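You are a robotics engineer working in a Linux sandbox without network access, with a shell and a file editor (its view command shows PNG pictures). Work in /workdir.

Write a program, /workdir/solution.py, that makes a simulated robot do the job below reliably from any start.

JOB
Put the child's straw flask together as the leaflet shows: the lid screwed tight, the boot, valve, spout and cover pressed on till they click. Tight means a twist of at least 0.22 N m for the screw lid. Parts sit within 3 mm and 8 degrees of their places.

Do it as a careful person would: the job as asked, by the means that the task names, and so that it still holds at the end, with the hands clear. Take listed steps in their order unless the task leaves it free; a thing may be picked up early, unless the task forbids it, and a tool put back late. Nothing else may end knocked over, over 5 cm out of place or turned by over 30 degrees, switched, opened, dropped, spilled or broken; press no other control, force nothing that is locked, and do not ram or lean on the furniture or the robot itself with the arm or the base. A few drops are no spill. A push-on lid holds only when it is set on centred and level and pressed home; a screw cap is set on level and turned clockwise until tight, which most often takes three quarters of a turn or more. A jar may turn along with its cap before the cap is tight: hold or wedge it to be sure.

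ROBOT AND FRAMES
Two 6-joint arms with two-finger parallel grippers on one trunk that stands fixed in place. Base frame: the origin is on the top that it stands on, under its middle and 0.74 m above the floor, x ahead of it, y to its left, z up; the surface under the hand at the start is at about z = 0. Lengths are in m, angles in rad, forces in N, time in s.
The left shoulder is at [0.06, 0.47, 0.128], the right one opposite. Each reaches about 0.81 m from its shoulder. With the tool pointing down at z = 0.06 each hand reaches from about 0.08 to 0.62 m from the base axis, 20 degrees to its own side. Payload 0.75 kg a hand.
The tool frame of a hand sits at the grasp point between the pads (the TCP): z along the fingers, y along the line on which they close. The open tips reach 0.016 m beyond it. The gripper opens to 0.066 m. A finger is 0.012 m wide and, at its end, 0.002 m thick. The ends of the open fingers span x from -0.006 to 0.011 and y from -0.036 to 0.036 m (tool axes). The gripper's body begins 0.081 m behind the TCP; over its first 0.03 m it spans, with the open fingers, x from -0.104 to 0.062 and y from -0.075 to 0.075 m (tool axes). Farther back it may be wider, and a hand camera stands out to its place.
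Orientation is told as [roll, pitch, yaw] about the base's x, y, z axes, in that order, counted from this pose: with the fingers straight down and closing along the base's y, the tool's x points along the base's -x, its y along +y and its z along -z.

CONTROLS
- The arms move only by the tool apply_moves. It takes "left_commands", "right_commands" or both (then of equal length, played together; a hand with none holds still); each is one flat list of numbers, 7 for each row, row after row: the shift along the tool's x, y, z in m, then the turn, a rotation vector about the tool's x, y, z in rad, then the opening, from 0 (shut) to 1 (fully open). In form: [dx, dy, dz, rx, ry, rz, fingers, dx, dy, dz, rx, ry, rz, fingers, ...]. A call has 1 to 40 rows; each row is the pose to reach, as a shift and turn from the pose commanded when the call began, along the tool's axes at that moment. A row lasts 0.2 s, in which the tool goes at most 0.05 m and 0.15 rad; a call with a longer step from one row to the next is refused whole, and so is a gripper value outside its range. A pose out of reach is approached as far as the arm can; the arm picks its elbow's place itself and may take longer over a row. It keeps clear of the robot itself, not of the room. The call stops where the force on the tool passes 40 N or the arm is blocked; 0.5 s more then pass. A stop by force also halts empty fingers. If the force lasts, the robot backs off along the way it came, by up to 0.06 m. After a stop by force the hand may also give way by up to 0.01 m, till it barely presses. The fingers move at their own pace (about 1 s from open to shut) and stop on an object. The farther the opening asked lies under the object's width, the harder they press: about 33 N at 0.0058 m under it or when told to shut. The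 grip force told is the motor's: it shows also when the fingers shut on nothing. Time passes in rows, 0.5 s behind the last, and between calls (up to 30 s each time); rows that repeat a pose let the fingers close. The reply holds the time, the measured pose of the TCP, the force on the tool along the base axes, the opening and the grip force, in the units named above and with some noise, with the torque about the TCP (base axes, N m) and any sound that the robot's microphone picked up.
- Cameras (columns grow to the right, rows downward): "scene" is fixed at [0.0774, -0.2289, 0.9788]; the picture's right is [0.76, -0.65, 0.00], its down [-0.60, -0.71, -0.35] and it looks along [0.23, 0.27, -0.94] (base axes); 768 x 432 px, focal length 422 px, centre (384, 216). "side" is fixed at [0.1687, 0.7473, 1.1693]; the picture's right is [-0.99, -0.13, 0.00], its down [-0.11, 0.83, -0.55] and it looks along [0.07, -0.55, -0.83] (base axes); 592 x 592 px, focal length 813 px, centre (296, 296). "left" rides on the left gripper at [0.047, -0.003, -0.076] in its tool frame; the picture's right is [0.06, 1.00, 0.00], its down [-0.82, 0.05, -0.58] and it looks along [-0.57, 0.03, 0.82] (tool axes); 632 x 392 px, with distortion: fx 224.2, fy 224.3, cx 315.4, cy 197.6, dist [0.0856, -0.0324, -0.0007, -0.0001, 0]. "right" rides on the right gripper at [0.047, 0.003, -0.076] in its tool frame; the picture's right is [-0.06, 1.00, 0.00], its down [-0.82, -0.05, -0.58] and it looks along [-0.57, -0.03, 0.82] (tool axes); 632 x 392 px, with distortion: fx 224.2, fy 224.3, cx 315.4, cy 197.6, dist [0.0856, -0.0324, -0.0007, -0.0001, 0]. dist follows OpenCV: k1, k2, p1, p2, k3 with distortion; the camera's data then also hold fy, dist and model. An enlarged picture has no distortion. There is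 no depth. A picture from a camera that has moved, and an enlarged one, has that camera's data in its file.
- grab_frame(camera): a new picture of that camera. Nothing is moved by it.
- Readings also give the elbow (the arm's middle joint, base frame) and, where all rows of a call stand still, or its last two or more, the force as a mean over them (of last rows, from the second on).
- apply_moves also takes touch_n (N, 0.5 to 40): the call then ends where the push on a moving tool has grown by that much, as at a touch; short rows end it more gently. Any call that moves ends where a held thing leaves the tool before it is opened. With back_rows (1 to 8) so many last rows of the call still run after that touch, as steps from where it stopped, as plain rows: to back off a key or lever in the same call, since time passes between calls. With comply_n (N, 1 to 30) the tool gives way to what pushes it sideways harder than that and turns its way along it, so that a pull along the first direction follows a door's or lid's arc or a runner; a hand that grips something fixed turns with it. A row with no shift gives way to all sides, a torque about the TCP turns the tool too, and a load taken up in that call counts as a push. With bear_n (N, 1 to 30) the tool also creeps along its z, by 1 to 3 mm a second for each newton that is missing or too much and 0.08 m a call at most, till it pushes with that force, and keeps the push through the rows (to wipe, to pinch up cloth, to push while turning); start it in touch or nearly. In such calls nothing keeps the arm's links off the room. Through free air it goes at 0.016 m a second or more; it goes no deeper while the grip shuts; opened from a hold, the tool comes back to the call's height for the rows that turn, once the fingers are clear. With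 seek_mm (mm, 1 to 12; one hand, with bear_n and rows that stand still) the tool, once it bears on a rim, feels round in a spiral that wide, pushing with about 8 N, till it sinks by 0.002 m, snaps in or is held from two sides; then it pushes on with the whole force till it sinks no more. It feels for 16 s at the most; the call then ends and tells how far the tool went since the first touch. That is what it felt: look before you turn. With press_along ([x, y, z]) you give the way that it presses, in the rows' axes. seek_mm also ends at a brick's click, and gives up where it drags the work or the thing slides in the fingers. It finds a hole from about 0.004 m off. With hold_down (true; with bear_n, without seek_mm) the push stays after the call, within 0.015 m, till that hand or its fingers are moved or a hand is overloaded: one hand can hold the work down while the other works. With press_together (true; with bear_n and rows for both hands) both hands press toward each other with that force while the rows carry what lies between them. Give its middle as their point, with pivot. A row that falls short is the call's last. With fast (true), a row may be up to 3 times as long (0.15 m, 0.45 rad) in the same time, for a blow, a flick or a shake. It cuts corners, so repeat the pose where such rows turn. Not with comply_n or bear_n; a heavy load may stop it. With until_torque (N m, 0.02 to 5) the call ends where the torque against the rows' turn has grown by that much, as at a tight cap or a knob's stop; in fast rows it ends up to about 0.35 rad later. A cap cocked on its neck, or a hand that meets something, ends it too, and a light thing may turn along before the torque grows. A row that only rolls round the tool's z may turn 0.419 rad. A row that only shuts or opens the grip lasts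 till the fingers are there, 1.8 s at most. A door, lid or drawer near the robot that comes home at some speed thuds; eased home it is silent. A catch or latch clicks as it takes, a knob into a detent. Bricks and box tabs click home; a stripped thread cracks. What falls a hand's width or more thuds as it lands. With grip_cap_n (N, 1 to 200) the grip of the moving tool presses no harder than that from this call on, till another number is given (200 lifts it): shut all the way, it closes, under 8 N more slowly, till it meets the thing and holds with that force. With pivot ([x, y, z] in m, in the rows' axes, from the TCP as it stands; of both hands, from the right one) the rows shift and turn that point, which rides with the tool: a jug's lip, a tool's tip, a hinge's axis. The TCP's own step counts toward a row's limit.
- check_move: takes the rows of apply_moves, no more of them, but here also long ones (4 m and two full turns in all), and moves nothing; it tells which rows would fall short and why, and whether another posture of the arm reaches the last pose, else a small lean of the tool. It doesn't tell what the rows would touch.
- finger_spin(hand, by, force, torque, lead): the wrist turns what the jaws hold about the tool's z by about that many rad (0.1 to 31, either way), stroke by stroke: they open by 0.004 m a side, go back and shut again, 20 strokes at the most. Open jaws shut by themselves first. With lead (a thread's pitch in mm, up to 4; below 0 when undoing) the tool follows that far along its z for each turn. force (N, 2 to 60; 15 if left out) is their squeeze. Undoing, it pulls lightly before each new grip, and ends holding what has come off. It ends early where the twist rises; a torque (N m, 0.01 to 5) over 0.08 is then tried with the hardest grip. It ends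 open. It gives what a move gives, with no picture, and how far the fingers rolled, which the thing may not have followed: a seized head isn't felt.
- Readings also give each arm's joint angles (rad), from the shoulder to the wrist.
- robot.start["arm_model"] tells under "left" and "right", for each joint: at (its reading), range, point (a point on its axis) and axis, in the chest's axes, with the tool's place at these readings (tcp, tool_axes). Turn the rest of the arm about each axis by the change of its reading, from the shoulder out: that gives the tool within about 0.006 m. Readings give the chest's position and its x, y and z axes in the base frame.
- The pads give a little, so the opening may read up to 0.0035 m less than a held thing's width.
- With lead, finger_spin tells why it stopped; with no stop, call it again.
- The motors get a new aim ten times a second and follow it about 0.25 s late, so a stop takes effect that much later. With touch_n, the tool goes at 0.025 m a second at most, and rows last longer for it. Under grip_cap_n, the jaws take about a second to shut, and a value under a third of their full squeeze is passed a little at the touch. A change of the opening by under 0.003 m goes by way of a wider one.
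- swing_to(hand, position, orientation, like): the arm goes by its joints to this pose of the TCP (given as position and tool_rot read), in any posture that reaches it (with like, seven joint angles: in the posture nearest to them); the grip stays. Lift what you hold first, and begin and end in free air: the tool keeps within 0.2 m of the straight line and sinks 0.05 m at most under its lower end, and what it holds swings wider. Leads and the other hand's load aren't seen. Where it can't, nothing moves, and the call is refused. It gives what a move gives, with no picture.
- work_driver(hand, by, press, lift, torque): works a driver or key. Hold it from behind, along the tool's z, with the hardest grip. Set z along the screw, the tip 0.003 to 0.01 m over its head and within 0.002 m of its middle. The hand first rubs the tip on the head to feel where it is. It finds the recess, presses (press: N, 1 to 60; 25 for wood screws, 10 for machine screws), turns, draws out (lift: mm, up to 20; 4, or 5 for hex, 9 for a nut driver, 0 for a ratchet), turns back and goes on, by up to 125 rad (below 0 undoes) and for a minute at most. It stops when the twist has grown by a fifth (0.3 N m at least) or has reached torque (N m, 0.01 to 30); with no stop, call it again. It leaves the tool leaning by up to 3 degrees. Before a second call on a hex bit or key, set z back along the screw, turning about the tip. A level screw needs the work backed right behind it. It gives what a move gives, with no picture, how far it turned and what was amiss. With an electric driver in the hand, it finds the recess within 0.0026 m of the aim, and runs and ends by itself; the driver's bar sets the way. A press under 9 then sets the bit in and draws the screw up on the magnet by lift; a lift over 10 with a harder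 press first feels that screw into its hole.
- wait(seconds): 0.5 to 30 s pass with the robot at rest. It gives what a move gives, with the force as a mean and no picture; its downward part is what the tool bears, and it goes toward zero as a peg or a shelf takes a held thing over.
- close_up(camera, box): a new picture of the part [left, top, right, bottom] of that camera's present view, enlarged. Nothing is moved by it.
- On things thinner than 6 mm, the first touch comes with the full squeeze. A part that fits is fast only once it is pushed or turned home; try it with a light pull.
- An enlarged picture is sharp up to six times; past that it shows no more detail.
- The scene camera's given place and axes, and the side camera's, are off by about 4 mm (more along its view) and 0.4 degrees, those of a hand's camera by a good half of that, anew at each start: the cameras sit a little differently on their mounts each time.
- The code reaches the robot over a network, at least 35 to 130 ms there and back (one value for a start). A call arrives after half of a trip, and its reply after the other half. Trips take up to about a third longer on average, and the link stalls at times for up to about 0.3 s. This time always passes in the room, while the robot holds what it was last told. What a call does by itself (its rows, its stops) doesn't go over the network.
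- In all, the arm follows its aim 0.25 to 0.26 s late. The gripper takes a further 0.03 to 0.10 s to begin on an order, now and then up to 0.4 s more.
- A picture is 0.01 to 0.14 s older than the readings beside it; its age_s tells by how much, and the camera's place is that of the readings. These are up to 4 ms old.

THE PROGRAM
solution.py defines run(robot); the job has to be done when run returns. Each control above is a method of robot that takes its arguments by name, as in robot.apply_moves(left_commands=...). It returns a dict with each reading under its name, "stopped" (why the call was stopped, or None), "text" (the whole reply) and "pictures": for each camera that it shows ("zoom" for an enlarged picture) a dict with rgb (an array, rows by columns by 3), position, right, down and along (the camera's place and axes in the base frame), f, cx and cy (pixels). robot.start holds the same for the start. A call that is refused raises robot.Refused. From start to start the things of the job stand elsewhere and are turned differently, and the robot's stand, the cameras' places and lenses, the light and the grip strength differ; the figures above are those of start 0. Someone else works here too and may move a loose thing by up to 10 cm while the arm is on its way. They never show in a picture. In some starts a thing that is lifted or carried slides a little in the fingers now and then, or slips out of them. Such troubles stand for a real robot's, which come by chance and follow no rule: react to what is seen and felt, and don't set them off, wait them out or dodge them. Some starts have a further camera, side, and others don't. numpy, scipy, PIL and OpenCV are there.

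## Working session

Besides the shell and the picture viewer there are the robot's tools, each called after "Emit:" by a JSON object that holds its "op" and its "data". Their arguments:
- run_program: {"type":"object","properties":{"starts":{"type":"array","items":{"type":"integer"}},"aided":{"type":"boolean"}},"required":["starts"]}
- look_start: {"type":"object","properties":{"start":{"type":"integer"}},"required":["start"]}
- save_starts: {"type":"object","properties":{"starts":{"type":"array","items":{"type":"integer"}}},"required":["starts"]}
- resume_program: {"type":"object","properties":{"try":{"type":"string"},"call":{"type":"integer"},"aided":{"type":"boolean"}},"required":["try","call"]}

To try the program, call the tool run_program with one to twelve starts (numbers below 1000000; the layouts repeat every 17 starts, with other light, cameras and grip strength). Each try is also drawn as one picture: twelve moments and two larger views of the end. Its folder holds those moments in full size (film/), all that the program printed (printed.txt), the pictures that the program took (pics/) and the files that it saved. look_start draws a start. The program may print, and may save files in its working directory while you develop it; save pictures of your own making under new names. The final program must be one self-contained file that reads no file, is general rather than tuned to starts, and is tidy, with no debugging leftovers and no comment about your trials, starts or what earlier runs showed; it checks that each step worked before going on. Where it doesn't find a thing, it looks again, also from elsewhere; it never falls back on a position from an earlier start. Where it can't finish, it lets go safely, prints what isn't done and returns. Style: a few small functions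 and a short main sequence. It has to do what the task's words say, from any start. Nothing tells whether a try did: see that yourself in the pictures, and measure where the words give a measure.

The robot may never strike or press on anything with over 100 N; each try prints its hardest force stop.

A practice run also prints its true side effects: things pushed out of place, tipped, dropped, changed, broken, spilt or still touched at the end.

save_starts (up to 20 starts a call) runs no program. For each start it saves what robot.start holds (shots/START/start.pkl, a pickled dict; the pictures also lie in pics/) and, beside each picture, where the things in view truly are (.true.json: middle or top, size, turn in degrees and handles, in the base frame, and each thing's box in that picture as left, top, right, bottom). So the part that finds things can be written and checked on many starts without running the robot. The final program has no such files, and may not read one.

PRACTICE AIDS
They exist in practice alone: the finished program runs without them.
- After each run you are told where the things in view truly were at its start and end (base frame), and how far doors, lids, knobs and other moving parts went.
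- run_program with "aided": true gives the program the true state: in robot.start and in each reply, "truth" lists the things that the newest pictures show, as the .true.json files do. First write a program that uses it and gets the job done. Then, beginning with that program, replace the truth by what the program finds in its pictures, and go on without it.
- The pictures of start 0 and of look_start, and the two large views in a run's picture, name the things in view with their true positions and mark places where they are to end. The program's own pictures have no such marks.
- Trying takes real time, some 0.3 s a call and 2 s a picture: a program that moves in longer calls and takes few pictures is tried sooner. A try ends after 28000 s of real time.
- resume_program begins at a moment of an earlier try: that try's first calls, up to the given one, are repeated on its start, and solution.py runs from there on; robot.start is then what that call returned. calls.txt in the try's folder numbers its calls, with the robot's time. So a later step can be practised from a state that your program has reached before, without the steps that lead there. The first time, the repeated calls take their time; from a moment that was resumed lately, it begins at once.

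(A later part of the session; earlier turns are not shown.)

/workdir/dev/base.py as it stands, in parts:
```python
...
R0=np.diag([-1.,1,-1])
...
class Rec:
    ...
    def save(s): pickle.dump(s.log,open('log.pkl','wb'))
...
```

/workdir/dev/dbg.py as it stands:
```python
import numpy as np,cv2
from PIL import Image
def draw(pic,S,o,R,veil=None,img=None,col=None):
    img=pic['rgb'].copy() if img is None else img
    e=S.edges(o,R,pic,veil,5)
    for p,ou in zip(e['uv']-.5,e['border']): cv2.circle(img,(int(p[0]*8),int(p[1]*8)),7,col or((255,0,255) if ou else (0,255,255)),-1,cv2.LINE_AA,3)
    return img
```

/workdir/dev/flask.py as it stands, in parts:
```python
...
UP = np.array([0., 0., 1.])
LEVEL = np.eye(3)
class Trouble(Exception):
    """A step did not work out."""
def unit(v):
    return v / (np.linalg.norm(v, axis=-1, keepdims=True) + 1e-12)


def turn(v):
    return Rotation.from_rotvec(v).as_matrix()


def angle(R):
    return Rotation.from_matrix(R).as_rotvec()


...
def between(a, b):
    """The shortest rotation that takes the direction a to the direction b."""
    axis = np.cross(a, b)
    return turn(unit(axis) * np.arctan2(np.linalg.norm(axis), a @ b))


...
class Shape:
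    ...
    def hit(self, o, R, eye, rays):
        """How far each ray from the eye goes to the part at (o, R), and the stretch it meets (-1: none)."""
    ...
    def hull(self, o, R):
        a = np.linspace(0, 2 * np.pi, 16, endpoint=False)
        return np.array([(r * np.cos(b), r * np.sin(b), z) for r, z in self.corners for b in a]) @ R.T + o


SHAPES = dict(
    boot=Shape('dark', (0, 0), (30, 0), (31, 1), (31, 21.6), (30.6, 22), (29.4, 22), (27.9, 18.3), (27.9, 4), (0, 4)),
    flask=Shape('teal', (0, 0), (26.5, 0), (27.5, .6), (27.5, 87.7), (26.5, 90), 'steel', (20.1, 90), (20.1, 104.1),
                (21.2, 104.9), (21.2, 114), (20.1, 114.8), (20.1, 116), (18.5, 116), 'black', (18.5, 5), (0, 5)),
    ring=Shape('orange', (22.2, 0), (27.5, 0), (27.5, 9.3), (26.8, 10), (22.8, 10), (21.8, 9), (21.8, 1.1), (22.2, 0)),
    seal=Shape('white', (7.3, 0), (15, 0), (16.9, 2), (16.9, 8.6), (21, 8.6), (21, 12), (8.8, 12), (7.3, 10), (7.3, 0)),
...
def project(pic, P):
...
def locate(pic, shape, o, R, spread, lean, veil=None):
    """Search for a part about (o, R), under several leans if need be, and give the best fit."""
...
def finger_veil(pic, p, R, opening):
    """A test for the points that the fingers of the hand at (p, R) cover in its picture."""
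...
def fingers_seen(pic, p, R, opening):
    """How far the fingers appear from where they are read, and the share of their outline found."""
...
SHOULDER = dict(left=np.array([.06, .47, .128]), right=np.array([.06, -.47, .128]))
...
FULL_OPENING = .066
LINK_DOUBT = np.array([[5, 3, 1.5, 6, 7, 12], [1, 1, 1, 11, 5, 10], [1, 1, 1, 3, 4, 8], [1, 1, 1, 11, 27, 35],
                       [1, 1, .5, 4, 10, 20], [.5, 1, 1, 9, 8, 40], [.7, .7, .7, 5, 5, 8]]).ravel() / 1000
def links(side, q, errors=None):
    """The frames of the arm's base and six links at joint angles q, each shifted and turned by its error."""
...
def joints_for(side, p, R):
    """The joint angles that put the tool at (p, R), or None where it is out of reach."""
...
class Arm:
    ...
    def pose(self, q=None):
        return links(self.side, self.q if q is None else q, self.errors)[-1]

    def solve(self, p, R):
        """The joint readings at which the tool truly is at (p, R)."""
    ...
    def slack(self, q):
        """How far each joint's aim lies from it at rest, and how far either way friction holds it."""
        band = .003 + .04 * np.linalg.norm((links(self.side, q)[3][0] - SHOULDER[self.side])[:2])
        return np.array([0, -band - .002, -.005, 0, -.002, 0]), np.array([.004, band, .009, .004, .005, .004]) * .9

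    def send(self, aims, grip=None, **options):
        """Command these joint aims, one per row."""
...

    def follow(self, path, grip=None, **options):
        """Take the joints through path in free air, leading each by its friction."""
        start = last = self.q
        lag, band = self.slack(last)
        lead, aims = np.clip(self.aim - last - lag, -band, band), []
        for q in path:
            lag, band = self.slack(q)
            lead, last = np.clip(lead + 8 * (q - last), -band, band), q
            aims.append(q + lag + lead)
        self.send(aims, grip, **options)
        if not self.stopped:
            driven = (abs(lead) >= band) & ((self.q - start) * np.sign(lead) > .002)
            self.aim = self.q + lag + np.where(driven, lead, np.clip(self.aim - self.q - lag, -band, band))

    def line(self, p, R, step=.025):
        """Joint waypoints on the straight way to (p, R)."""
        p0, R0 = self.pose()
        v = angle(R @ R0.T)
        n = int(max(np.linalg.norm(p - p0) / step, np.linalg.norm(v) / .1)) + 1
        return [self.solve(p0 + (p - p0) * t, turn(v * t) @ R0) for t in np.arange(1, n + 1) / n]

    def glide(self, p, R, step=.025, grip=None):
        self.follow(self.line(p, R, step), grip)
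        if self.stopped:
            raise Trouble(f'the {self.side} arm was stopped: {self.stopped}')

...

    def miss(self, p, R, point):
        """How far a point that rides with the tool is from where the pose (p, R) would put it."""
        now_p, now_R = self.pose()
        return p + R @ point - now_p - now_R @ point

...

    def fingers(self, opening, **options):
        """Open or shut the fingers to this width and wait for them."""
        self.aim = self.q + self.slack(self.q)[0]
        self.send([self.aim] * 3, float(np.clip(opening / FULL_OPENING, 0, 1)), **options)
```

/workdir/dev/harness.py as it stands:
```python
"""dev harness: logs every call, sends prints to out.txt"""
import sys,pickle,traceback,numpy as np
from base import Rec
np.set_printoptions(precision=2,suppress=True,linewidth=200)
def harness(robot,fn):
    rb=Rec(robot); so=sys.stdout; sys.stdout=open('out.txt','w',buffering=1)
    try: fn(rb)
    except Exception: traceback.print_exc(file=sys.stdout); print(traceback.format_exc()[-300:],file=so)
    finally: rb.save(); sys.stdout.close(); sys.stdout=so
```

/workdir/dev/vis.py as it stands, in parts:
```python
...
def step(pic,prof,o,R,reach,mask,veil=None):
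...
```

```bash
cd /workdir
python3 - <<'E'
s=open('src/d_arm.py').read()
s=s.replace("np.array([.004, band, .009, .004, .005, .004]) * .9","np.array([.004, band, .009, .004, .005, .004]) * .7")
a=s.index('    def follow('); b=s.index('    def line(')
s=s[:a]+'''    def follow(self, path, grip=None):
        """Take the joints through path in free air, leading each by its friction."""
        last, aims = self.q, []
        lag, band = self.slack(last)
        lead = np.clip(self.aim - last - lag, -2.5 * band, 2.5 * band)
        for q in path:
            lag, band = self.slack(q)
            lead, last = np.clip(lead + 4 * (q - last), np.minimum(-band, lead), np.maximum(band, lead)), q
            aims.append(q + lag + lead)
        self.send(aims, grip)
        if self.stopped:
            raise Trouble(f'the {self.side} arm was stopped: {self.stopped}')

'''+s[b:]
a=s.index('    def glide('); b=s.index('    def miss(')
s=s[:a]+'''    def glide(self, p, R, step=.025, grip=None):
        self.follow(self.line(p, R, step), grip)

'''+s[b:]
a=s.index('    def fingers(')
s=s[:a]+'''    def fingers(self, opening, **options):
        """Open or shut the fingers to this width and wait for them."""
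        self.send([self.aim] * 2, float(np.clip(opening / FULL_OPENING, 0, 1)), **options)

'''
open('src/d_arm.py','w').write(s)
E
cat > src/e_hand.py <<'E'

# ---------------------------------------------------------------- an arm with its camera

class Part:
    """A part with the place o of its foot and its axes R."""

    def __init__(self, name, o, R=LEVEL):
        self.name, self.shape, self.o, self.R = name, SHAPES[name], np.array(o, float), R

    def at(self, height):
        return self.o + self.R[:, 2] * height


def zoom_on(robot, camera, pic, points, margin):
    """An enlarged picture of these points, which pic tells where to find; None if they are out of view."""
    size, uv = np.array(pic['rgb'].shape[1::-1]), project(pic, points)
    low, high = np.clip(uv.min(0) - margin, 0, size), np.clip(uv.max(0) + margin, 0, size)
    if (high - low).min() < 8:
        return None
    half = np.maximum((high - low) / 2, size / 12)
    middle = np.clip((low + high) / 2, half, size - half)
    return robot.close_up(camera=camera, box=[int(x) for x in np.r_[middle - half, middle + half]])['pictures']['zoom']


class Hand(Arm):
    """An arm that learns its link errors, with a Kalman filter, from the parts that it looks at."""

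    def __init__(self, robot, side):
        super().__init__(robot, side)
        pic, (p, R) = robot.start['pictures'][side], self.read
        self.lens, self.eye, self.eye_axes = pic, (pic['position'] - p) @ R, R.T @ self.axes(pic)
        self.doubt = np.diag(np.r_[LINK_DOUBT, np.zeros(5)] ** 2)
        self.part = self.held = self.hold = None

    @staticmethod
    def axes(pic):
        return np.column_stack([pic['right'], pic['down'], pic['along']])

    def placed(self, pic):
        """The picture with the camera's true place in it."""
        p, R = self.pose()
        right, down, along = (R @ self.eye_axes).T
        keep = {k: pic[k] for k in ('rgb', 'f', 'fy', 'cx', 'cy', 'dist') if k in pic}
        return dict(keep, position=p + R @ (self.eye + self.mount), right=right, down=down, along=along)

    def picture(self, points=None, margin=0):
        """A new picture, enlarged on the points if there are any, and a test for what the fingers cover."""
        if points is None:
            pic = self.robot.grab_frame(camera=self.side)['pictures'][self.side]
        else:
            pic = zoom_on(self.robot, self.side, self.placed(self.lens), points, margin)
        if pic is None:
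            return self.picture()
        R = self.axes(pic) @ self.eye_axes.T
        q = joints_for(self.side, pic['position'] - R @ self.eye, turn(angle(R)))
        self.q = self.q if q is None else q
        pic = self.placed(pic)
        return pic, finger_veil(pic, *self.pose(), self.opening)

    def seat_camera(self):
        """Find how the camera sits on the hand from where it sees the open fingers."""
        pic, _ = self.picture()
        shift, found = fingers_seen(pic, *self.pose(), self.opening)
        if found > .7:
            self.mount = self.mount - shift @ self.pose()[1]
        return found > .7

    def watch(self, part, sideways, height, lean):
        """Begin to follow a part whose pose is known within so much."""
        self.part = part
        self.doubt[-5:], self.doubt[:, -5:] = 0, 0
        self.doubt += np.diag(np.r_[LINK_DOUBT * .05, sideways, sideways, height, lean, lean] ** 2)

    def sensitivity(self):
        """How the watched part's seen pose changes with the link errors and its own pose."""
        columns = []
        for p, R in links(self.side, self.q, self.errors):
            columns += [np.r_[-axis, 0, 0] for axis in R.T]
            columns += [np.r_[-np.cross(axis, self.part.o - p), -axis[:2]] for axis in R.T]
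        return np.column_stack(columns + list(np.eye(5)))

    def look(self, others=()):
        """Look at the watched part, which others may hide, and learn from it. True if it was seen."""
        part, H = self.part, self.sensitivity()
        expected = H @ self.doubt @ H.T
        top = np.column_stack([LEVEL, np.cross(LEVEL[:2], UP * part.shape.height * .7).T])
        spread = .003 + 2.5 * np.sqrt(np.linalg.eigvalsh(top @ expected @ top.T).max())
        lean = .004 + np.sqrt(expected[3:, 3:].trace())
        distance = np.linalg.norm(part.at(part.shape.height) - self.placed(self.lens)['position'])
        pic, fingers = self.picture(part.shape.hull(part.o, part.R), 3 + spread / distance * self.lens['f'])
        veil = behind(pic, fingers, [*others, self.carried()] if self.held else others)
        found, o, R, information = locate(pic, part.shape, part.o, part.R, spread, lean, veil)
        change = np.r_[o - part.o, np.cross(part.R[:, 2], R[:, 2])[:2]]
        noise = np.linalg.inv(information + np.eye(5)) + np.diag([.0002, .0002, .0003, .003, .003]) ** 2
        inverse = np.linalg.inv(expected + noise)
        trace('look', self, part, pic, veil, found, o, R, change, change @ inverse @ change, spread, lean)
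        if found < .55 or change @ inverse @ change > 30:
            return False
        gain = self.doubt @ H.T @ inverse
        step, self.doubt = gain @ change, self.doubt - gain @ H @ self.doubt
        self.errors = self.errors + step[:-5]
        part.o, part.R = part.o + step[-5:-2], between(UP, turn([*step[-2:], 0]) @ part.R[:, 2])
        return True

    def carried(self):
        """The held part, at its present place."""
        (p, R), (o, axis) = self.pose(), self.hold
        self.held.o, self.held.R = p + R @ o, between(UP, R @ axis)
        return self.held

    def take_hold(self, part, o, axis):
        p, R = self.pose()
        self.held, self.hold = part, ((o - p) @ R, axis @ R)

    def check_hold(self, spread=.005, lean=.04):
        """Measure how the held part sits in the fingers. True if it was seen there."""
        part = self.carried()
        pic, veil = self.picture(part.shape.hull(part.o, part.R), 3 + spread * 10 * self.lens['f'])
        part = self.carried()
        found, o, R, _ = locate(pic, part.shape, part.o, part.R, spread, lean, veil)
        trace('hold', self, part, pic, veil, found, o, R, np.r_[o - part.o, np.cross(part.R[:, 2], R[:, 2])[:2]], 0, spread, lean)
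        if found > .55:
            self.take_hold(part, o, R[:, 2])
        return found > .55

    def tool_for(self, o, axis, R):
        """The tool pose, turned as little as can be from R, that puts the held part's foot at o along axis."""
        R = between(R @ self.hold[1], axis) @ R
        return o - R @ self.hold[0], R


def behind(pic, fingers, parts):
    """A test for the points that the fingers or these parts hide."""
    def veil(P):
        eye, hidden = pic['position'], fingers(P)
        for part in parts:
            for way in (pic['right'], -pic['right'], pic['down'], -pic['down']):
                reach = part.shape.hit(part.o, part.R, eye, unit(P + way * .0008 - eye))[0]
                hidden |= reach < np.linalg.norm(P - eye, axis=1) - .001
        return hidden
    return veil

E
cat > src/f_room.py <<'E'

# ---------------------------------------------------------------- keeping clear

def block(xs, ys, zs):
    """Points 2 cm apart or closer that fill a box given in mm."""
    axes = [np.linspace(low, high, int(np.ceil((high - low) / 20)) + 1) / 1000 for low, high in (xs, ys, zs)]
    return np.stack(np.meshgrid(*axes), -1).reshape(-1, 3)


FINGER_POINTS = np.vstack([block(xs, ys, (z, z)) for xs, ys, z in (
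    ((-2, 8), (0, 2), 16), ((-7, 11), (1, 8), 0), ((-13, 16), (3, 16), -20), ((-20, 22), (4, 35), -40), ((-27, 28), (6, 42), -60))])
BODY_POINTS = np.vstack([block((-45, 62), (-75, 75), (-81, -81)), block((-105, -45), (-35, 35), (-81, -81)),
                         block((-45, 65), (-80, 80), (-120, -120)), block((-135, -45), (-35, 35), (-120, -120)),
                         block((-60, 45), (-40, 40), (-160, -160)), block((-40, 40), (-40, 40), (-210, -210))])
POLE = (0, 0, .05, 2)                                      # posts are (x, y, radius, top)
BASES = [(.06, y, .105, .03) for y in (.47, -.47)] + [(.06, y, .07, .2) for y in (.47, -.47)]


class Room:
    """What stands on the table: the parts, and other things as posts and slanted boards."""

    def __init__(self):
        self.parts, self.posts, self.boards = {}, [POLE] + BASES, []

    def clearance(self, P, ignore=()):
        """The least distance from the points P to anything but the ignored parts."""
        posts = self.posts + [(*part.o[:2], part.shape.radius, part.o[2] + part.shape.height)
                              for part in self.parts.values() if part not in ignore]
        x, y, radius, top = np.array(posts).T
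        gaps = [np.maximum(np.hypot(P[:, :1] - x, P[:, 1:2] - y) - radius, P[:, 2:] - top).min()]
        gaps += [(P @ normals.T - levels).max(1).min() for normals, levels in self.boards]
        return min(gaps)

    def gap(self, hand, p, R, opening, ignore=()):
        """The clearance of a hand at (p, R) with what it holds."""
        finger = FINGER_POINTS + [0, opening / 2, 0]
        P = [finger, finger * [1, -1, 1], BODY_POINTS]
        if hand.held:
            P.append(hand.held.shape.hull(hand.hold[0], between(UP, hand.hold[1])))
        return self.clearance(np.vstack(P) @ R.T + p, [*ignore, hand.held])


def reaches(side, p, R):
    """Whether the arm gets to (p, R) with some way to spare."""
    q = joints_for(side, p, R)
    return q is not None and .6 < q[2] < 2.75 and .35 < q[4] < 2.15 and abs(q[0]) < 2.6 and q[1] > -1 and abs(q[5]) < 2.9


def sweep(corners):
    """Joint waypoints through these postures."""
    path = []
    for a, b in zip(corners, corners[1:]):
        n = int(max(abs(b - a)[:3].sum() / .07, abs(b - a).sum() / .12)) + 1
        path += [a + (b - a) * t for t in np.arange(1, n + 1) / n]
    return path


def travel(room, hand, p, R):
    """Go up, across and down to (p, R), on the lowest way that keeps well clear of everything."""
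    (p0, R0), best, shoulder = hand.pose(), None, SHOULDER[hand.side]
    opening = hand.opening if hand.held else hand.grip * FULL_OPENING
    for height in np.arange(max(.06, min(p0[2], p[2])), .4, .025):
        for radius in (1, .36, .28):
            ends = []
            for at, axes in ((p0, R0), (p, R)):
                out = (at - shoulder) * [1, 1, 0]
                up = np.r_[at[:2], max(at[2], height)]
                way = [(at + (up - at) * t, axes) for t in np.linspace(0, 1, int((up[2] - at[2]) / .03) + 2)]
                way = [pose for pose in way if reaches(hand.side, *pose)] or way[:1]
                ends.append(way + [(up - out * max(0, 1 - radius / np.linalg.norm(out)), axes)] * (radius < 1))
            try:
                rise, fall = ([hand.solve(*pose) for pose in way] for way in ends)
            except Trouble:
                continue
            across = sweep(rise[-1 - (radius < 1):] + fall[::-1][:1 + (radius < 1)])
            gap = min(room.gap(hand, *hand.pose(q), opening) for q in across)
            if best is None or gap > best[0] + .002:
                best = gap, sweep([hand.q] + rise[1:] + fall[::-1])
        if best and best[0] > min(.035, *(room.gap(hand, *pose, opening) - .003 for pose in ((p0, R0), (p, R))), .035) > .02:
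            break
    if best is None or best[0] < 0:
        raise Trouble(f'the {hand.side} hand has no clear way')
    trace('travel', hand, best[0], len(best[1]))
    hand.follow(best[1])

E
cat > dev/tr.py <<'E'
import numpy as np,os,pickle
from PIL import Image
from dbg import draw
N=[0]; SAVE=[True]
def trace(kind,*a):
    if kind in('look','hold'):
        hand,part,pic,veil,found,o,R,change,chi,spread,lean=a; N[0]+=1
        print(' %s#%d c%d %s %s found %.2f change %s chi %.1f spread %.1f lean %.0f'%(kind,N[0],len(hand.robot.log)-1,hand.side[0],part.name,found,(change*1e3).round(1).tolist(),chi,spread*1e3,lean*1e3))
        if SAVE[0]:
            os.makedirs('v',exist_ok=True); Image.fromarray(draw(pic,part.shape,o,R,veil)).save('v/%03d.jpg'%N[0],quality=88)
    elif kind=='travel': print(' travel',a[0].side[0],'gap %.0f rows %d'%(a[1]*1e3,a[2]))
    else: print(' ',kind,*a)
E
cat > dev/build.py <<'E'
import glob,re,sys
s=''.join(open(f).read() for f in sorted(glob.glob('/workdir/src/[a-z]_*.py'))).rstrip()+'\n'
open('/workdir/dev/flask.py','w').write(s.replace("\nUP = ","\nfrom tr import trace\nUP = ",1))
if 'final' in sys.argv: open('/workdir/solution.py','w').write(re.sub(r'(?m)^ *trace\(.*\n','',s))
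E
python3 dev/build.py; python3 -c "
import sys; sys.path.insert(0,'dev'); import flask; print(len(flask.BODY_POINTS),len(flask.FINGER_POINTS))"
```

```text
236 38
```

```bash
cd /workdir && ls -la . src dev tmp | head -120 && wc -l src/*.py
```

```text
.:
total 48
drwxr-xr-x  9 agent agent 4096 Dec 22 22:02 .
drwxr-xr-x 22 root  root  4096 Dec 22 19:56 ..
drwxr-xr-x  3 agent agent 4096 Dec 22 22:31 dev
-rw-r--r--  1 agent agent  742 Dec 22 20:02 mont.py
drwxr-xr-x  2 agent agent 4096 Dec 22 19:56 pics
drwxr-xr-x 28 agent agent 4096 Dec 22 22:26 runs
drwxr-xr-x 19 agent agent 4096 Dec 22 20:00 shots
-rw-r--r--  1 agent agent 1665 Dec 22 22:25 solution.py
drwxr-xr-x  2 agent agent 4096 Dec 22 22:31 src
drwxr-xr-x  3 agent agent 4096 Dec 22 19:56 start0
drwxr-xr-x  2 agent agent 4096 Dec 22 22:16 tmp

dev:
total 100
drwxr-xr-x 3 agent agent  4096 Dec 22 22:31 .
drwxr-xr-x 9 agent agent  4096 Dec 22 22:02 ..
drwxr-xr-x 2 agent agent  4096 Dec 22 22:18 __pycache__
-rw-r--r-- 1 agent agent  3753 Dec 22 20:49 base.py
-rw-r--r-- 1 agent agent   308 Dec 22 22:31 build.py
-rw-r--r-- 1 agent agent  3641 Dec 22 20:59 bundle.py
-rw-r--r-- 1 agent agent  3701 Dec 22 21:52 bundle2.py
-rw-r--r-- 1 agent agent   540 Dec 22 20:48 data.py
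-rw-r--r-- 1 agent agent   338 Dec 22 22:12 dbg.py
-rw-r--r-- 1 agent agent 34319 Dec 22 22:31 flask.py
-rw-r--r-- 1 agent agent   461 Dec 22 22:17 harness.py
-rw-r--r-- 1 agent agent  1368 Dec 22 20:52 prof.py
-rw-r--r-- 1 agent agent   682 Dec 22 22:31 tr.py
-rw-r--r-- 1 agent agent  7860 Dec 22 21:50 v2.py
-rw-r--r-- 1 agent agent  7371 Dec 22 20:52 vis.py

src:
total 56
drwxr-xr-x 2 agent agent  4096 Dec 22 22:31 .
drwxr-xr-x 9 agent agent  4096 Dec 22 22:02 ..
-rw-r--r-- 1 agent agent   964 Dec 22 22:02 a_head.py
-rw-r--r-- 1 agent agent  5145 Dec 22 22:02 b_shapes.py
-rw-r--r-- 1 agent agent 10191 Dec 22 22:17 c_vision.py
-rw-r--r-- 1 agent agent  6737 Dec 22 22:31 d_arm.py
-rw-r--r-- 1 agent agent  6875 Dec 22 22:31 e_hand.py
-rw-r--r-- 1 agent agent  4387 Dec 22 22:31 f_room.py

tmp:
total 1495532
drwxr-xr-x 2 agent agent      4096 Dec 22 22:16 .
drwxr-xr-x 9 agent agent      4096 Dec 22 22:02 ..
-rw-r--r-- 1 agent agent   1187925 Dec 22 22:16 a.png
-rw-r--r-- 1 agent agent       862 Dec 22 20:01 a.py
-rw-r--r-- 1 agent agent   2747164 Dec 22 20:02 b.png
-rw-r--r-- 1 agent agent 661468217 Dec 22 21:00 bundle.pkl
-rw-r--r-- 1 agent agent 191022183 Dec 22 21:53 bundle2.pkl
-rw-r--r-- 1 agent agent     79067 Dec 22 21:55 cal.pkl
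-rw-r--r-- 1 agent agent       830 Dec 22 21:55 cal.py
-rw-r--r-- 1 agent agent      7053 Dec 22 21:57 cal2.pkl
-rw-r--r-- 1 agent agent      2314 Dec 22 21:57 cal2.py
-rw-r--r-- 1 agent agent      2474 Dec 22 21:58 cal3.py
-rw-r--r-- 1 agent agent      6682 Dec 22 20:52 f1.pkl
-rw-r--r-- 1 agent agent       821 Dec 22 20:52 f1.py
-rw-r--r-- 1 agent agent       984 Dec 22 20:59 f2.py
-rw-r--r-- 1 agent agent      1009 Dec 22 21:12 f3.py
-rw-r--r-- 1 agent agent       599 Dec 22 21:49 fing.py
-rw-r--r-- 1 agent agent      1320 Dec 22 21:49 fing2.py
-rw-r--r-- 1 agent agent  35645822 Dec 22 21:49 fingers.pkl
-rw-r--r-- 1 agent agent      1218 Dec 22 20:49 id.py
-rw-r--r-- 1 agent agent       504 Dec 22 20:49 id2.py
-rw-r--r-- 1 agent agent   2890680 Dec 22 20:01 m0.png
-rw-r--r-- 1 agent agent   2904692 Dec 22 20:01 m1.png
-rw-r--r-- 1 agent agent   2318459 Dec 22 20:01 m2.png
-rw-r--r-- 1 agent agent       495 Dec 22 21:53 ov.py
-rw-r--r-- 1 agent agent      1382 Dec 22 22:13 t1.py
-rw-r--r-- 1 agent agent       695 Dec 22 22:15 t2.py
-rw-r--r-- 1 agent agent       760 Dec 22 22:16 t3.py
-rw-r--r-- 1 agent agent      1645 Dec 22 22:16 t4.py
-rw-r--r-- 1 agent agent 631034351 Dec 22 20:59 views.pkl
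   42 src/a_head.py
   88 src/b_shapes.py
  196 src/c_vision.py
  145 src/d_arm.py
  142 src/e_hand.py
   85 src/f_room.py
  698 total
```

```bash
cd /workdir && cat src/a_head.py src/b_shapes.py src/c_vision.py
```

```text
"""Assemble a child's straw flask: boot, flask, ring, seal, lid, straw, spout, valve, cover."""
import cv2
import numpy as np
from scipy.spatial.transform import Rotation

UP = np.array([0., 0., 1.])
LEVEL = np.eye(3)


class Trouble(Exception):
    """A step did not work out."""


def unit(v):
    return v / (np.linalg.norm(v, axis=-1, keepdims=True) + 1e-12)


def turn(v):
    return Rotation.from_rotvec(v).as_matrix()


def angle(R):
    return Rotation.from_matrix(R).as_rotvec()


def ry(a):
    return np.array([[np.cos(a), 0, np.sin(a)], [0, 1, 0], [-np.sin(a), 0, np.cos(a)]])


def rz(a):
    return np.array([[np.cos(a), -np.sin(a), 0], [np.sin(a), np.cos(a), 0], [0, 0, 1]])


def ramp(x, low, high):
    return np.clip((x - low) / (high - low), 0, 1)


def between(a, b):
    """The shortest rotation that takes the direction a to the direction b."""
    axis = np.cross(a, b)
    return turn(unit(axis) * np.arctan2(np.linalg.norm(axis), a @ b))


# ---------------------------------------------------------------- the parts

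class Shape:
    """A turned part: its outline as (radius, height) in mm, each stretch led by its colour."""

    def __init__(self, *outline):
        corners, tints = [], []
        for item in outline:
            if isinstance(item, str):
                tint = item
            else:
                tints += [tint] * bool(corners)
                corners.append(item)
        self.corners = np.array(corners) / 1000
        self.steps = np.diff(self.corners, axis=0)
        self.tints = np.array(tints + [''])
        self.radius, self.height = self.corners.max(0)

    def hit(self, o, R, eye, rays):
        """How far each ray from the eye goes to the part at (o, R), and the stretch it meets (-1: none)."""
        p, d = (eye - o) @ R, rays @ R
        (r0, z0), (dr, dz) = self.corners[:-1].T, self.steps.T
        dz = np.where(abs(dz) < 1e-5, 1e-5, dz)
        s0, s1 = (p[2] - z0) / dz, d[:, 2:] / dz
        a0, a1 = r0 + dr * s0, dr * s1
        a = (d[:, :2] ** 2).sum(1)[:, None] - a1 * a1 + 1e-18
        b = (d[:, :2] @ p[:2])[:, None] - a0 * a1
        disc = b * b - a * (p[:2] @ p[:2] - a0 * a0)
        t = (np.sqrt(abs(disc)) * np.array([1, -1])[:, None, None] - b) / a
        t = np.where((disc > 0) & (t > 0) & (abs(s0 + s1 * t - .5) <= .5), t, 9.).min(0)
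        return t.min(1), np.where(t.min(1) < 9, t.argmin(1), -1)

    def contours(self, o, R, eye, spacing):
        """Points and tangents on the part's circles and on the outlines of its walls."""
        e = (eye - o) @ R
        facing, rows = np.arctan2(e[1], e[0]), []
        for (r, z), (dr, dz) in zip(self.corners, self.steps):
            n = int(np.clip(2 * np.pi * r / spacing, 16, 160)) * (r > 0)
            rows += [(facing + 2 * np.pi * k / n, r, z, 0, 1, 0) for k in range(n)]
            c = (r + dr / dz * (e[2] - z)) / np.hypot(*e[:2]) if dz > 1e-4 else 2
            n = int(np.hypot(dr, dz) / spacing) * (abs(c) < 1)
            rows += [(facing + side * np.arccos(c), r + dr * (k + .5) / n, z + dz * (k + .5) / n, dr, 0, dz)
                     for k in range(n) for side in (1, -1)]
        a, r, z, out, around, up = np.array(rows).T
        c, s = np.cos(a), np.sin(a)
        tangents = np.column_stack([out * c - around * s, out * s + around * c, up])
        return np.column_stack([r * c, r * s, z]) @ R.T + o, unit(tangents) @ R.T

    def edges(self, o, R, pic, veil=None, spacing=8):
        """The edges that pic would show: points, pixels, pixel normals and the colours on either side."""
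        eye = pic['position']
        pixel = np.linalg.norm(o + R[:, 2] * self.height / 2 - eye) / pic['f']
        P, T = self.contours(o, R, eye, spacing * pixel)
        side = unit(np.cross(T, P - eye))
        (ta, a), (tb, b), (_, wide_a), (_, wide_b) = (
            self.hit(o, R, eye, unit(P + side * g - eye)) for g in (4e-5, -4e-5, .6 * spacing * pixel, -.6 * spacing * pixel))
        plus, minus, n = self.tints[a], self.tints[b], unit(self.steps)
        sharp = (abs(ta - tb) > .003) | ((n[a] * n[b]).sum(1) < .85) | (plus != minus)
        uv = project(pic, P)
        N = unit(project(pic, P + T * 1e-4) - uv)[:, ::-1] * [1, -1]
        N *= np.sign(((project(pic, P + side * 1e-4) - uv) * N).sum(1))[:, None]
        border = (plus != minus) & (self.tints[wide_a] == plus) & (self.tints[wide_b] == minus)
        seen = sharp & (np.maximum(ta, tb) > np.linalg.norm(P - eye, axis=1) - 6e-4) & (np.maximum(a, b) >= 0)
        seen &= in_view(pic, uv, 3)
        if veil:
            seen &= ~veil(P)
        return {k: v[seen] for k, v in dict(P=P, uv=uv, N=N, plus=plus, minus=minus, border=border).items()}

    def hull(self, o, R):
        a = np.linspace(0, 2 * np.pi, 16, endpoint=False)
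        return np.array([(r * np.cos(b), r * np.sin(b), z) for r, z in self.corners for b in a]) @ R.T + o


SHAPES = dict(
    boot=Shape('dark', (0, 0), (30, 0), (31, 1), (31, 21.6), (30.6, 22), (29.4, 22), (27.9, 18.3), (27.9, 4), (0, 4)),
    flask=Shape('teal', (0, 0), (26.5, 0), (27.5, .6), (27.5, 87.7), (26.5, 90), 'steel', (20.1, 90), (20.1, 104.1),
                (21.2, 104.9), (21.2, 114), (20.1, 114.8), (20.1, 116), (18.5, 116), 'black', (18.5, 5), (0, 5)),
    ring=Shape('orange', (22.2, 0), (27.5, 0), (27.5, 9.3), (26.8, 10), (22.8, 10), (21.8, 9), (21.8, 1.1), (22.2, 0)),
    seal=Shape('white', (7.3, 0), (15, 0), (16.9, 2), (16.9, 8.6), (21, 8.6), (21, 12), (8.8, 12), (7.3, 10), (7.3, 0)),
    lid=Shape('yellow', (0, 0), (27, 0), (28, .9), (28, 24.3), (27.4, 25), (24.65, 25), (24.65, 30.5), (23.7, 32),
              (7.2, 32), (7.2, 37.4), (6.6, 38), (5.35, 38), (3.9, 35.3), (3.9, 20), (0, 20)),
    straw=Shape('green', (0, 0), (2.6, 0), (3.6, 2), (3.6, 121.3), (7, 121.3), (7, 129), (6.2, 130), (2.4, 130),
                (2.4, 100), (0, 100)),
    spout=Shape('blue', (0, 0), (10.5, 0), (10.5, 16), (5.5, 21), (5, 31), (4, 33), (2, 33), (2, 20), (0, 20)),
    valve=Shape('red', (0, 0), (6, 0), (6, 11), (5, 12), (0, 12)),
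    cover=Shape('orange', (0, 0), (27, 0), (28, .8), (28, 42), (26.8, 46), (0, 46)))


# ---------------------------------------------------------------- seeing

HUES = dict(orange=(15, 13, .4), yellow=(43, 14, .62), red=(-2, 14, .5),      # hue, its spread, least saturation
            green=(118, 32, .3), teal=(175, 28, .22), blue=(218, 20, .5))
FINGER = np.array([(7.7, 0, 15.9), (7.7, 2, 15.9), (-2, 0, 15.9), (-2, 2, 15.9),      # one finger's corners, shut
                   (25.7, 6.5, -61), (25.7, 31, -61), (-26.7, 6.5, -61), (-26.7, 31, -61)]) / 1000


def project(pic, P):
    d = P - pic['position']
    z = np.maximum(d @ pic['along'], 1e-3)
    x, y = d @ pic['right'] / z, d @ pic['down'] / z
    k1, k2 = pic.get('dist', (0, 0))[:2]
    r2 = np.minimum(x * x + y * y, 3.)
    k = 1 + k1 * r2 + k2 * r2 * r2
    return np.stack([pic['cx'] + pic['f'] * x * k, pic['cy'] + pic.get('fy', pic['f']) * y * k], -1)


def in_view(pic, uv, margin):
    return (uv > margin).all(-1) & (uv < np.array(pic['rgb'].shape[1::-1]) - margin - 1).all(-1)


def shrunk(pic, scale):
    small = {k: pic[k] for k in ('position', 'right', 'down', 'along', 'dist') if k in pic}
    small.update({k: pic[k] * scale for k in ('f', 'fy', 'cx', 'cy') if k in pic})
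    small['rgb'] = cv2.resize(pic['rgb'], None, fx=scale, fy=scale, interpolation=cv2.INTER_AREA)
    return small


def layer(pic, tint):
    """How much each pixel has this tint, from 0 to 1; 'soft' is the smoothed picture itself."""
    if tint not in pic:
        im = cv2.GaussianBlur(pic['rgb'].astype(np.float32), (0, 0), .8)
        r, g, b = np.moveaxis(im, 2, 0)
        value, cool = im.max(2), (b + 3) / (r + 3)
        chroma = value - im.min(2)
        if tint in HUES:
            hue, spread, least = HUES[tint]
            off = abs((np.degrees(np.arctan2(1.732 * (g - b), 2 * r - g - b)) - hue + 180) % 360 - 180)
            im = ramp(off, spread + 6, spread - 2) * ramp(chroma / (value + 12) - least, -.1, .1) * ramp(chroma, 12, 25)
        elif tint == 'dark':
            im = ramp(value, 115, 75) * ramp(cool, .82, .98)
        elif tint in ('black', 'finger'):
            im = ramp(value, 65, 35) if tint == 'black' else ramp(value, 160, 70)
        elif tint == 'white':
            im = ramp(cool - np.median(cool[value >= np.median(value)]), 0, .15) * ramp(value, 50, 90)
        elif tint != 'soft':
            im = 0 * value
        pic[tint] = im
    return pic[tint]


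def search(pic, shape, o, R, spread, veil=None, depths=(1,)):
    """Slide the part's edges over the picture within spread of o; the best match as (score, place)."""
    eye, middle = pic['position'], o + R[:, 2] * shape.height / 2
    depth = (middle - eye) @ pic['along']
    small = shrunk(pic, min(1, 60 / (pic['f'] / depth * 2 * max(shape.radius, .014))))
    im = layer(small, 'soft')
    g = cv2.Sobel(im, -1, 1, 0, scale=1 / 8) + 1j * cv2.Sobel(im, -1, 0, 1, scale=1 / 8)
    g = (g * g).sum(2)
    g = g / (abs(g) + .25 * (im.mean(2) + 10))
    tints = sorted(set(shape.tints) - {'', 'steel'})
    maps = [g.real, g.imag] + [layer(small, t) for t in tints]
    reach = int(spread * small['f'] / depth) + 1
    stack = np.dstack([cv2.GaussianBlur(m.astype(np.float32), (0, 0), 1) for m in maps])
    stack = cv2.copyMakeBorder(stack, *[reach + 4] * 4, cv2.BORDER_CONSTANT)
    best = 0, o
    for k in depths:
        at = o + (middle - eye) * (k - 1)
        e = shape.edges(at, R, small, veil, 3)
        if e['border'].sum() < 8:
            continue
        low = e['uv'].min(0).astype(int) - 4
        size = e['uv'].max(0).astype(int) + 5 - low
        stamp = np.zeros((size[1], size[0], len(maps)), np.float32)
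        weight = np.where(e['border'], 1, .4)
        facing = (e['N'] @ [1, 1j]) ** 2 * weight / weight.sum()
        marks = [(0, 0, facing.real), (1, 0, facing.imag)] + [
            (2 + i, side * 2.5, side * e['border'] * (1. * (e['plus'] == t) - (e['minus'] == t)) / e['border'].sum() / 2)
            for i, t in enumerate(tints) for side in (1, -1)]
        for channel, out, values in marks:
            u, v = (e['uv'] + out * e['N'] - low).astype(int).T
            np.add.at(stamp[..., channel], (v, u), values)
        window = stack[low[1] + 4:, low[0] + 4:][:size[1] + 2 * reach, :size[0] + 2 * reach]
        _, score, _, (u, v) = cv2.minMaxLoc(cv2.matchTemplate(window, stamp, cv2.TM_CCORR))
        if score > best[0]:
            best = score, at + ((u - reach) * pic['right'] + (v - reach) * pic['down']) * depth * k / small['f']
    return best


def across(image, e, t):
    """The image along each edge point's normal, at the offsets t."""
    at = (e['uv'][:, None] + e['N'][:, None] * t[:, None] - .5).astype(np.float32)
    return cv2.remap(image, at[..., 0], at[..., 1], cv2.INTER_LINEAR, borderMode=cv2.BORDER_REPLICATE)


def offsets(pic, e, reach):
    """How far from each expected edge point the picture has an edge, and how much to trust it."""
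    t = np.arange(-1.5 * reach - 1, 1.5 * reach + 1.01, .5)
    im = across(layer(pic, 'soft'), e, t)
    edge = np.linalg.norm(np.gradient(im, t, axis=1), axis=2) / np.sqrt(im.mean((1, 2)) + 10)[:, None]
    gain = np.exp(-.5 * (t / reach) ** 2) * np.ones_like(edge)
    for tint in set(e['plus']) | set(e['minus']):
        rise = np.gradient(across(layer(pic, tint), e, t), t, axis=1) * (1. * (e['plus'] == tint) - (e['minus'] == tint))[:, None]
        gain *= 1 + 20 * np.clip(rise, 0, .15) * (reach > 3)
    peaks = (edge[:, 1:-1] >= edge[:, :-2]) & (edge[:, 1:-1] >= edge[:, 2:])
    k, i = np.argmax((np.sqrt(edge) * gain)[:, 1:-1] * peaks, 1) + 1, np.arange(len(edge))
    a, b, c = edge[i, k - 1], edge[i, k], edge[i, k + 1]
    return (t[k] + np.clip(.25 * (a - c) / np.minimum(a - 2 * b + c, -1e-9), -.5, .5),
            ramp(b, .2, 1) * peaks[i, k - 1] * np.where(e['border'], 1, .4))


def slopes(pic, e):
    """Pixels that each edge point moves along its normal for a shift of one metre along x, y and z."""
    return np.column_stack([((project(pic, e['P'] + d) - e['uv']) * e['N']).sum(1) / 1e-5 for d in np.eye(3) * 1e-5])


def fit(pic, shape, o, R, lean, veil=None, reaches=(14, 14, 10, 7, 5, 3, 3, 2, 2)):
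    """Bend the pose (o, R) of a part onto the picture's edges; lean is how far its axis may be off.

    Gives the share of its outline that was found, its pose, and the information matrix of
    (shift of o, turn about R's x and y).
    """
    axis, prior = R[:, 2], np.diag(1 / np.array([.02, .02, .02, lean, lean]) ** 2)
    for reach in reaches:
        e = shape.edges(o, R, pic, veil)
        if e['border'].sum() < 12:
            return 0, o, R, prior
        off, trust = offsets(pic, e, reach)
        g = slopes(pic, e)
        J = np.column_stack([g, np.cross(e['P'] - o, g) @ R[:, :2]])
        back, x = np.r_[0, 0, 0, np.cross(R[:, 2], axis) @ R[:, :2]], np.zeros(5)
        for width in (1, .6, .4, .3):
            weighted = J.T * trust / (1 + ((off - J @ x) / (reach * width)) ** 2) ** 2 / (reach / 2 + .5) ** 2
            x = np.linalg.solve(weighted @ J + prior, weighted @ off + prior @ back)
        o, R = o + x[:3], turn(R[:, :2] @ x[3:]) @ R
    found = (abs(off - J @ x) < 1.2) & (trust > .1)
    return np.average(found, weights=np.where(e['border'], 1, .2)), o, R, weighted @ J


def locate(pic, shape, o, R, spread, lean, veil=None):
    """Search for a part about (o, R), under several leans if need be, and give the best fit."""
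    middle = o + R[:, 2] * shape.height / 2
    depth = (o + R[:, 2] * shape.height - pic['position']) @ pic['along']
    steps, fits = int(np.clip(spread / depth / .04, 1, 4)), []
    leans = [(0, 0)] + [(k * np.cos(a), k * np.sin(a)) for k in (.025, .06, .1) if k < 2.5 * lean for a in np.arange(6) * 1.047]
    for x, y in leans:
        tilted = turn([x, y, 0]) @ R
        at = middle - tilted[:, 2] * shape.height / 2
        for reach, count in ((spread, steps), (.003, 1)):
            match, at = search(pic, shape, at, tilted, reach, veil, 1.04 ** np.arange(-count, count + 1))
        fits.append((match, at, tilted))
        if len(fits) == 1:
            first = fit(pic, shape, at, tilted, lean, veil)
            if first[0] > .9:
                return first
    others = sorted(fits[1:], key=lambda f: -f[0])[:4]
    return max([first] + [fit(pic, shape, at, tilted, lean, veil) for _, at, tilted in others], key=lambda f: f[0])


def finger_veil(pic, p, R, opening):
    """A test for the points that the fingers of the hand at (p, R) cover in its picture."""
    covered = np.zeros(pic['rgb'].shape[:2], np.uint8)
    for side in (1, -1):
        hull = cv2.convexHull(project(pic, (FINGER + [0, opening / 2, 0]) * [1, side, 1] @ R.T + p).astype(np.int32))
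        cv2.fillConvexPoly(covered, hull, 1)
        cv2.polylines(covered, [hull], True, 1, int(.025 * pic['f']))

    def veil(P):
        u, v = np.clip(project(pic, P), 0, np.array(covered.shape[::-1]) - 1).astype(int).T
        return covered[v, u] > 0
    return veil


def fingers_seen(pic, p, R, opening):
    """How far the fingers appear from where they are read, and the share of their outline found."""
    P, T, inside = [], [], []
    for side in (1, -1):
        corners = (FINGER + [0, opening / 2, 0]) * [1, side, 1] @ R.T + p
        for a, b, share in ((0, 2, .9), (2, 6, .35), (1, 5, .3)):
            for f in np.linspace(.1 * share, share, 10):
                P.append(corners[a] + f * (corners[b] - corners[a]))
                T.append(corners[b] - corners[a])
                inside.append(corners.mean(0))
    P, T, inside = np.array(P), np.array(T), np.array(inside)
    N = unit(project(pic, P + T * .01) - project(pic, P))[:, ::-1] * [1, -1]
    N *= np.sign(((project(pic, inside) - project(pic, P)) * N).sum(1))[:, None]
    shift = np.zeros(3)
    for reach in (10, 10, 7, 5, 3, 2, 2):
        e = dict(P=P + shift, uv=project(pic, P + shift), N=N, plus=np.full(len(P), 'finger'), minus=np.full(len(P), ''), border=True)
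        (off, trust), J = offsets(pic, e, reach), slopes(pic, e)
        weighted = J.T * trust / (1 + (off / reach) ** 2) ** 2
        shift += np.linalg.solve(weighted @ J + LEVEL / .003 ** 2, weighted @ off - shift / .003 ** 2)
    return shift, np.mean((abs(off) < .8) & (trust > .1))
```

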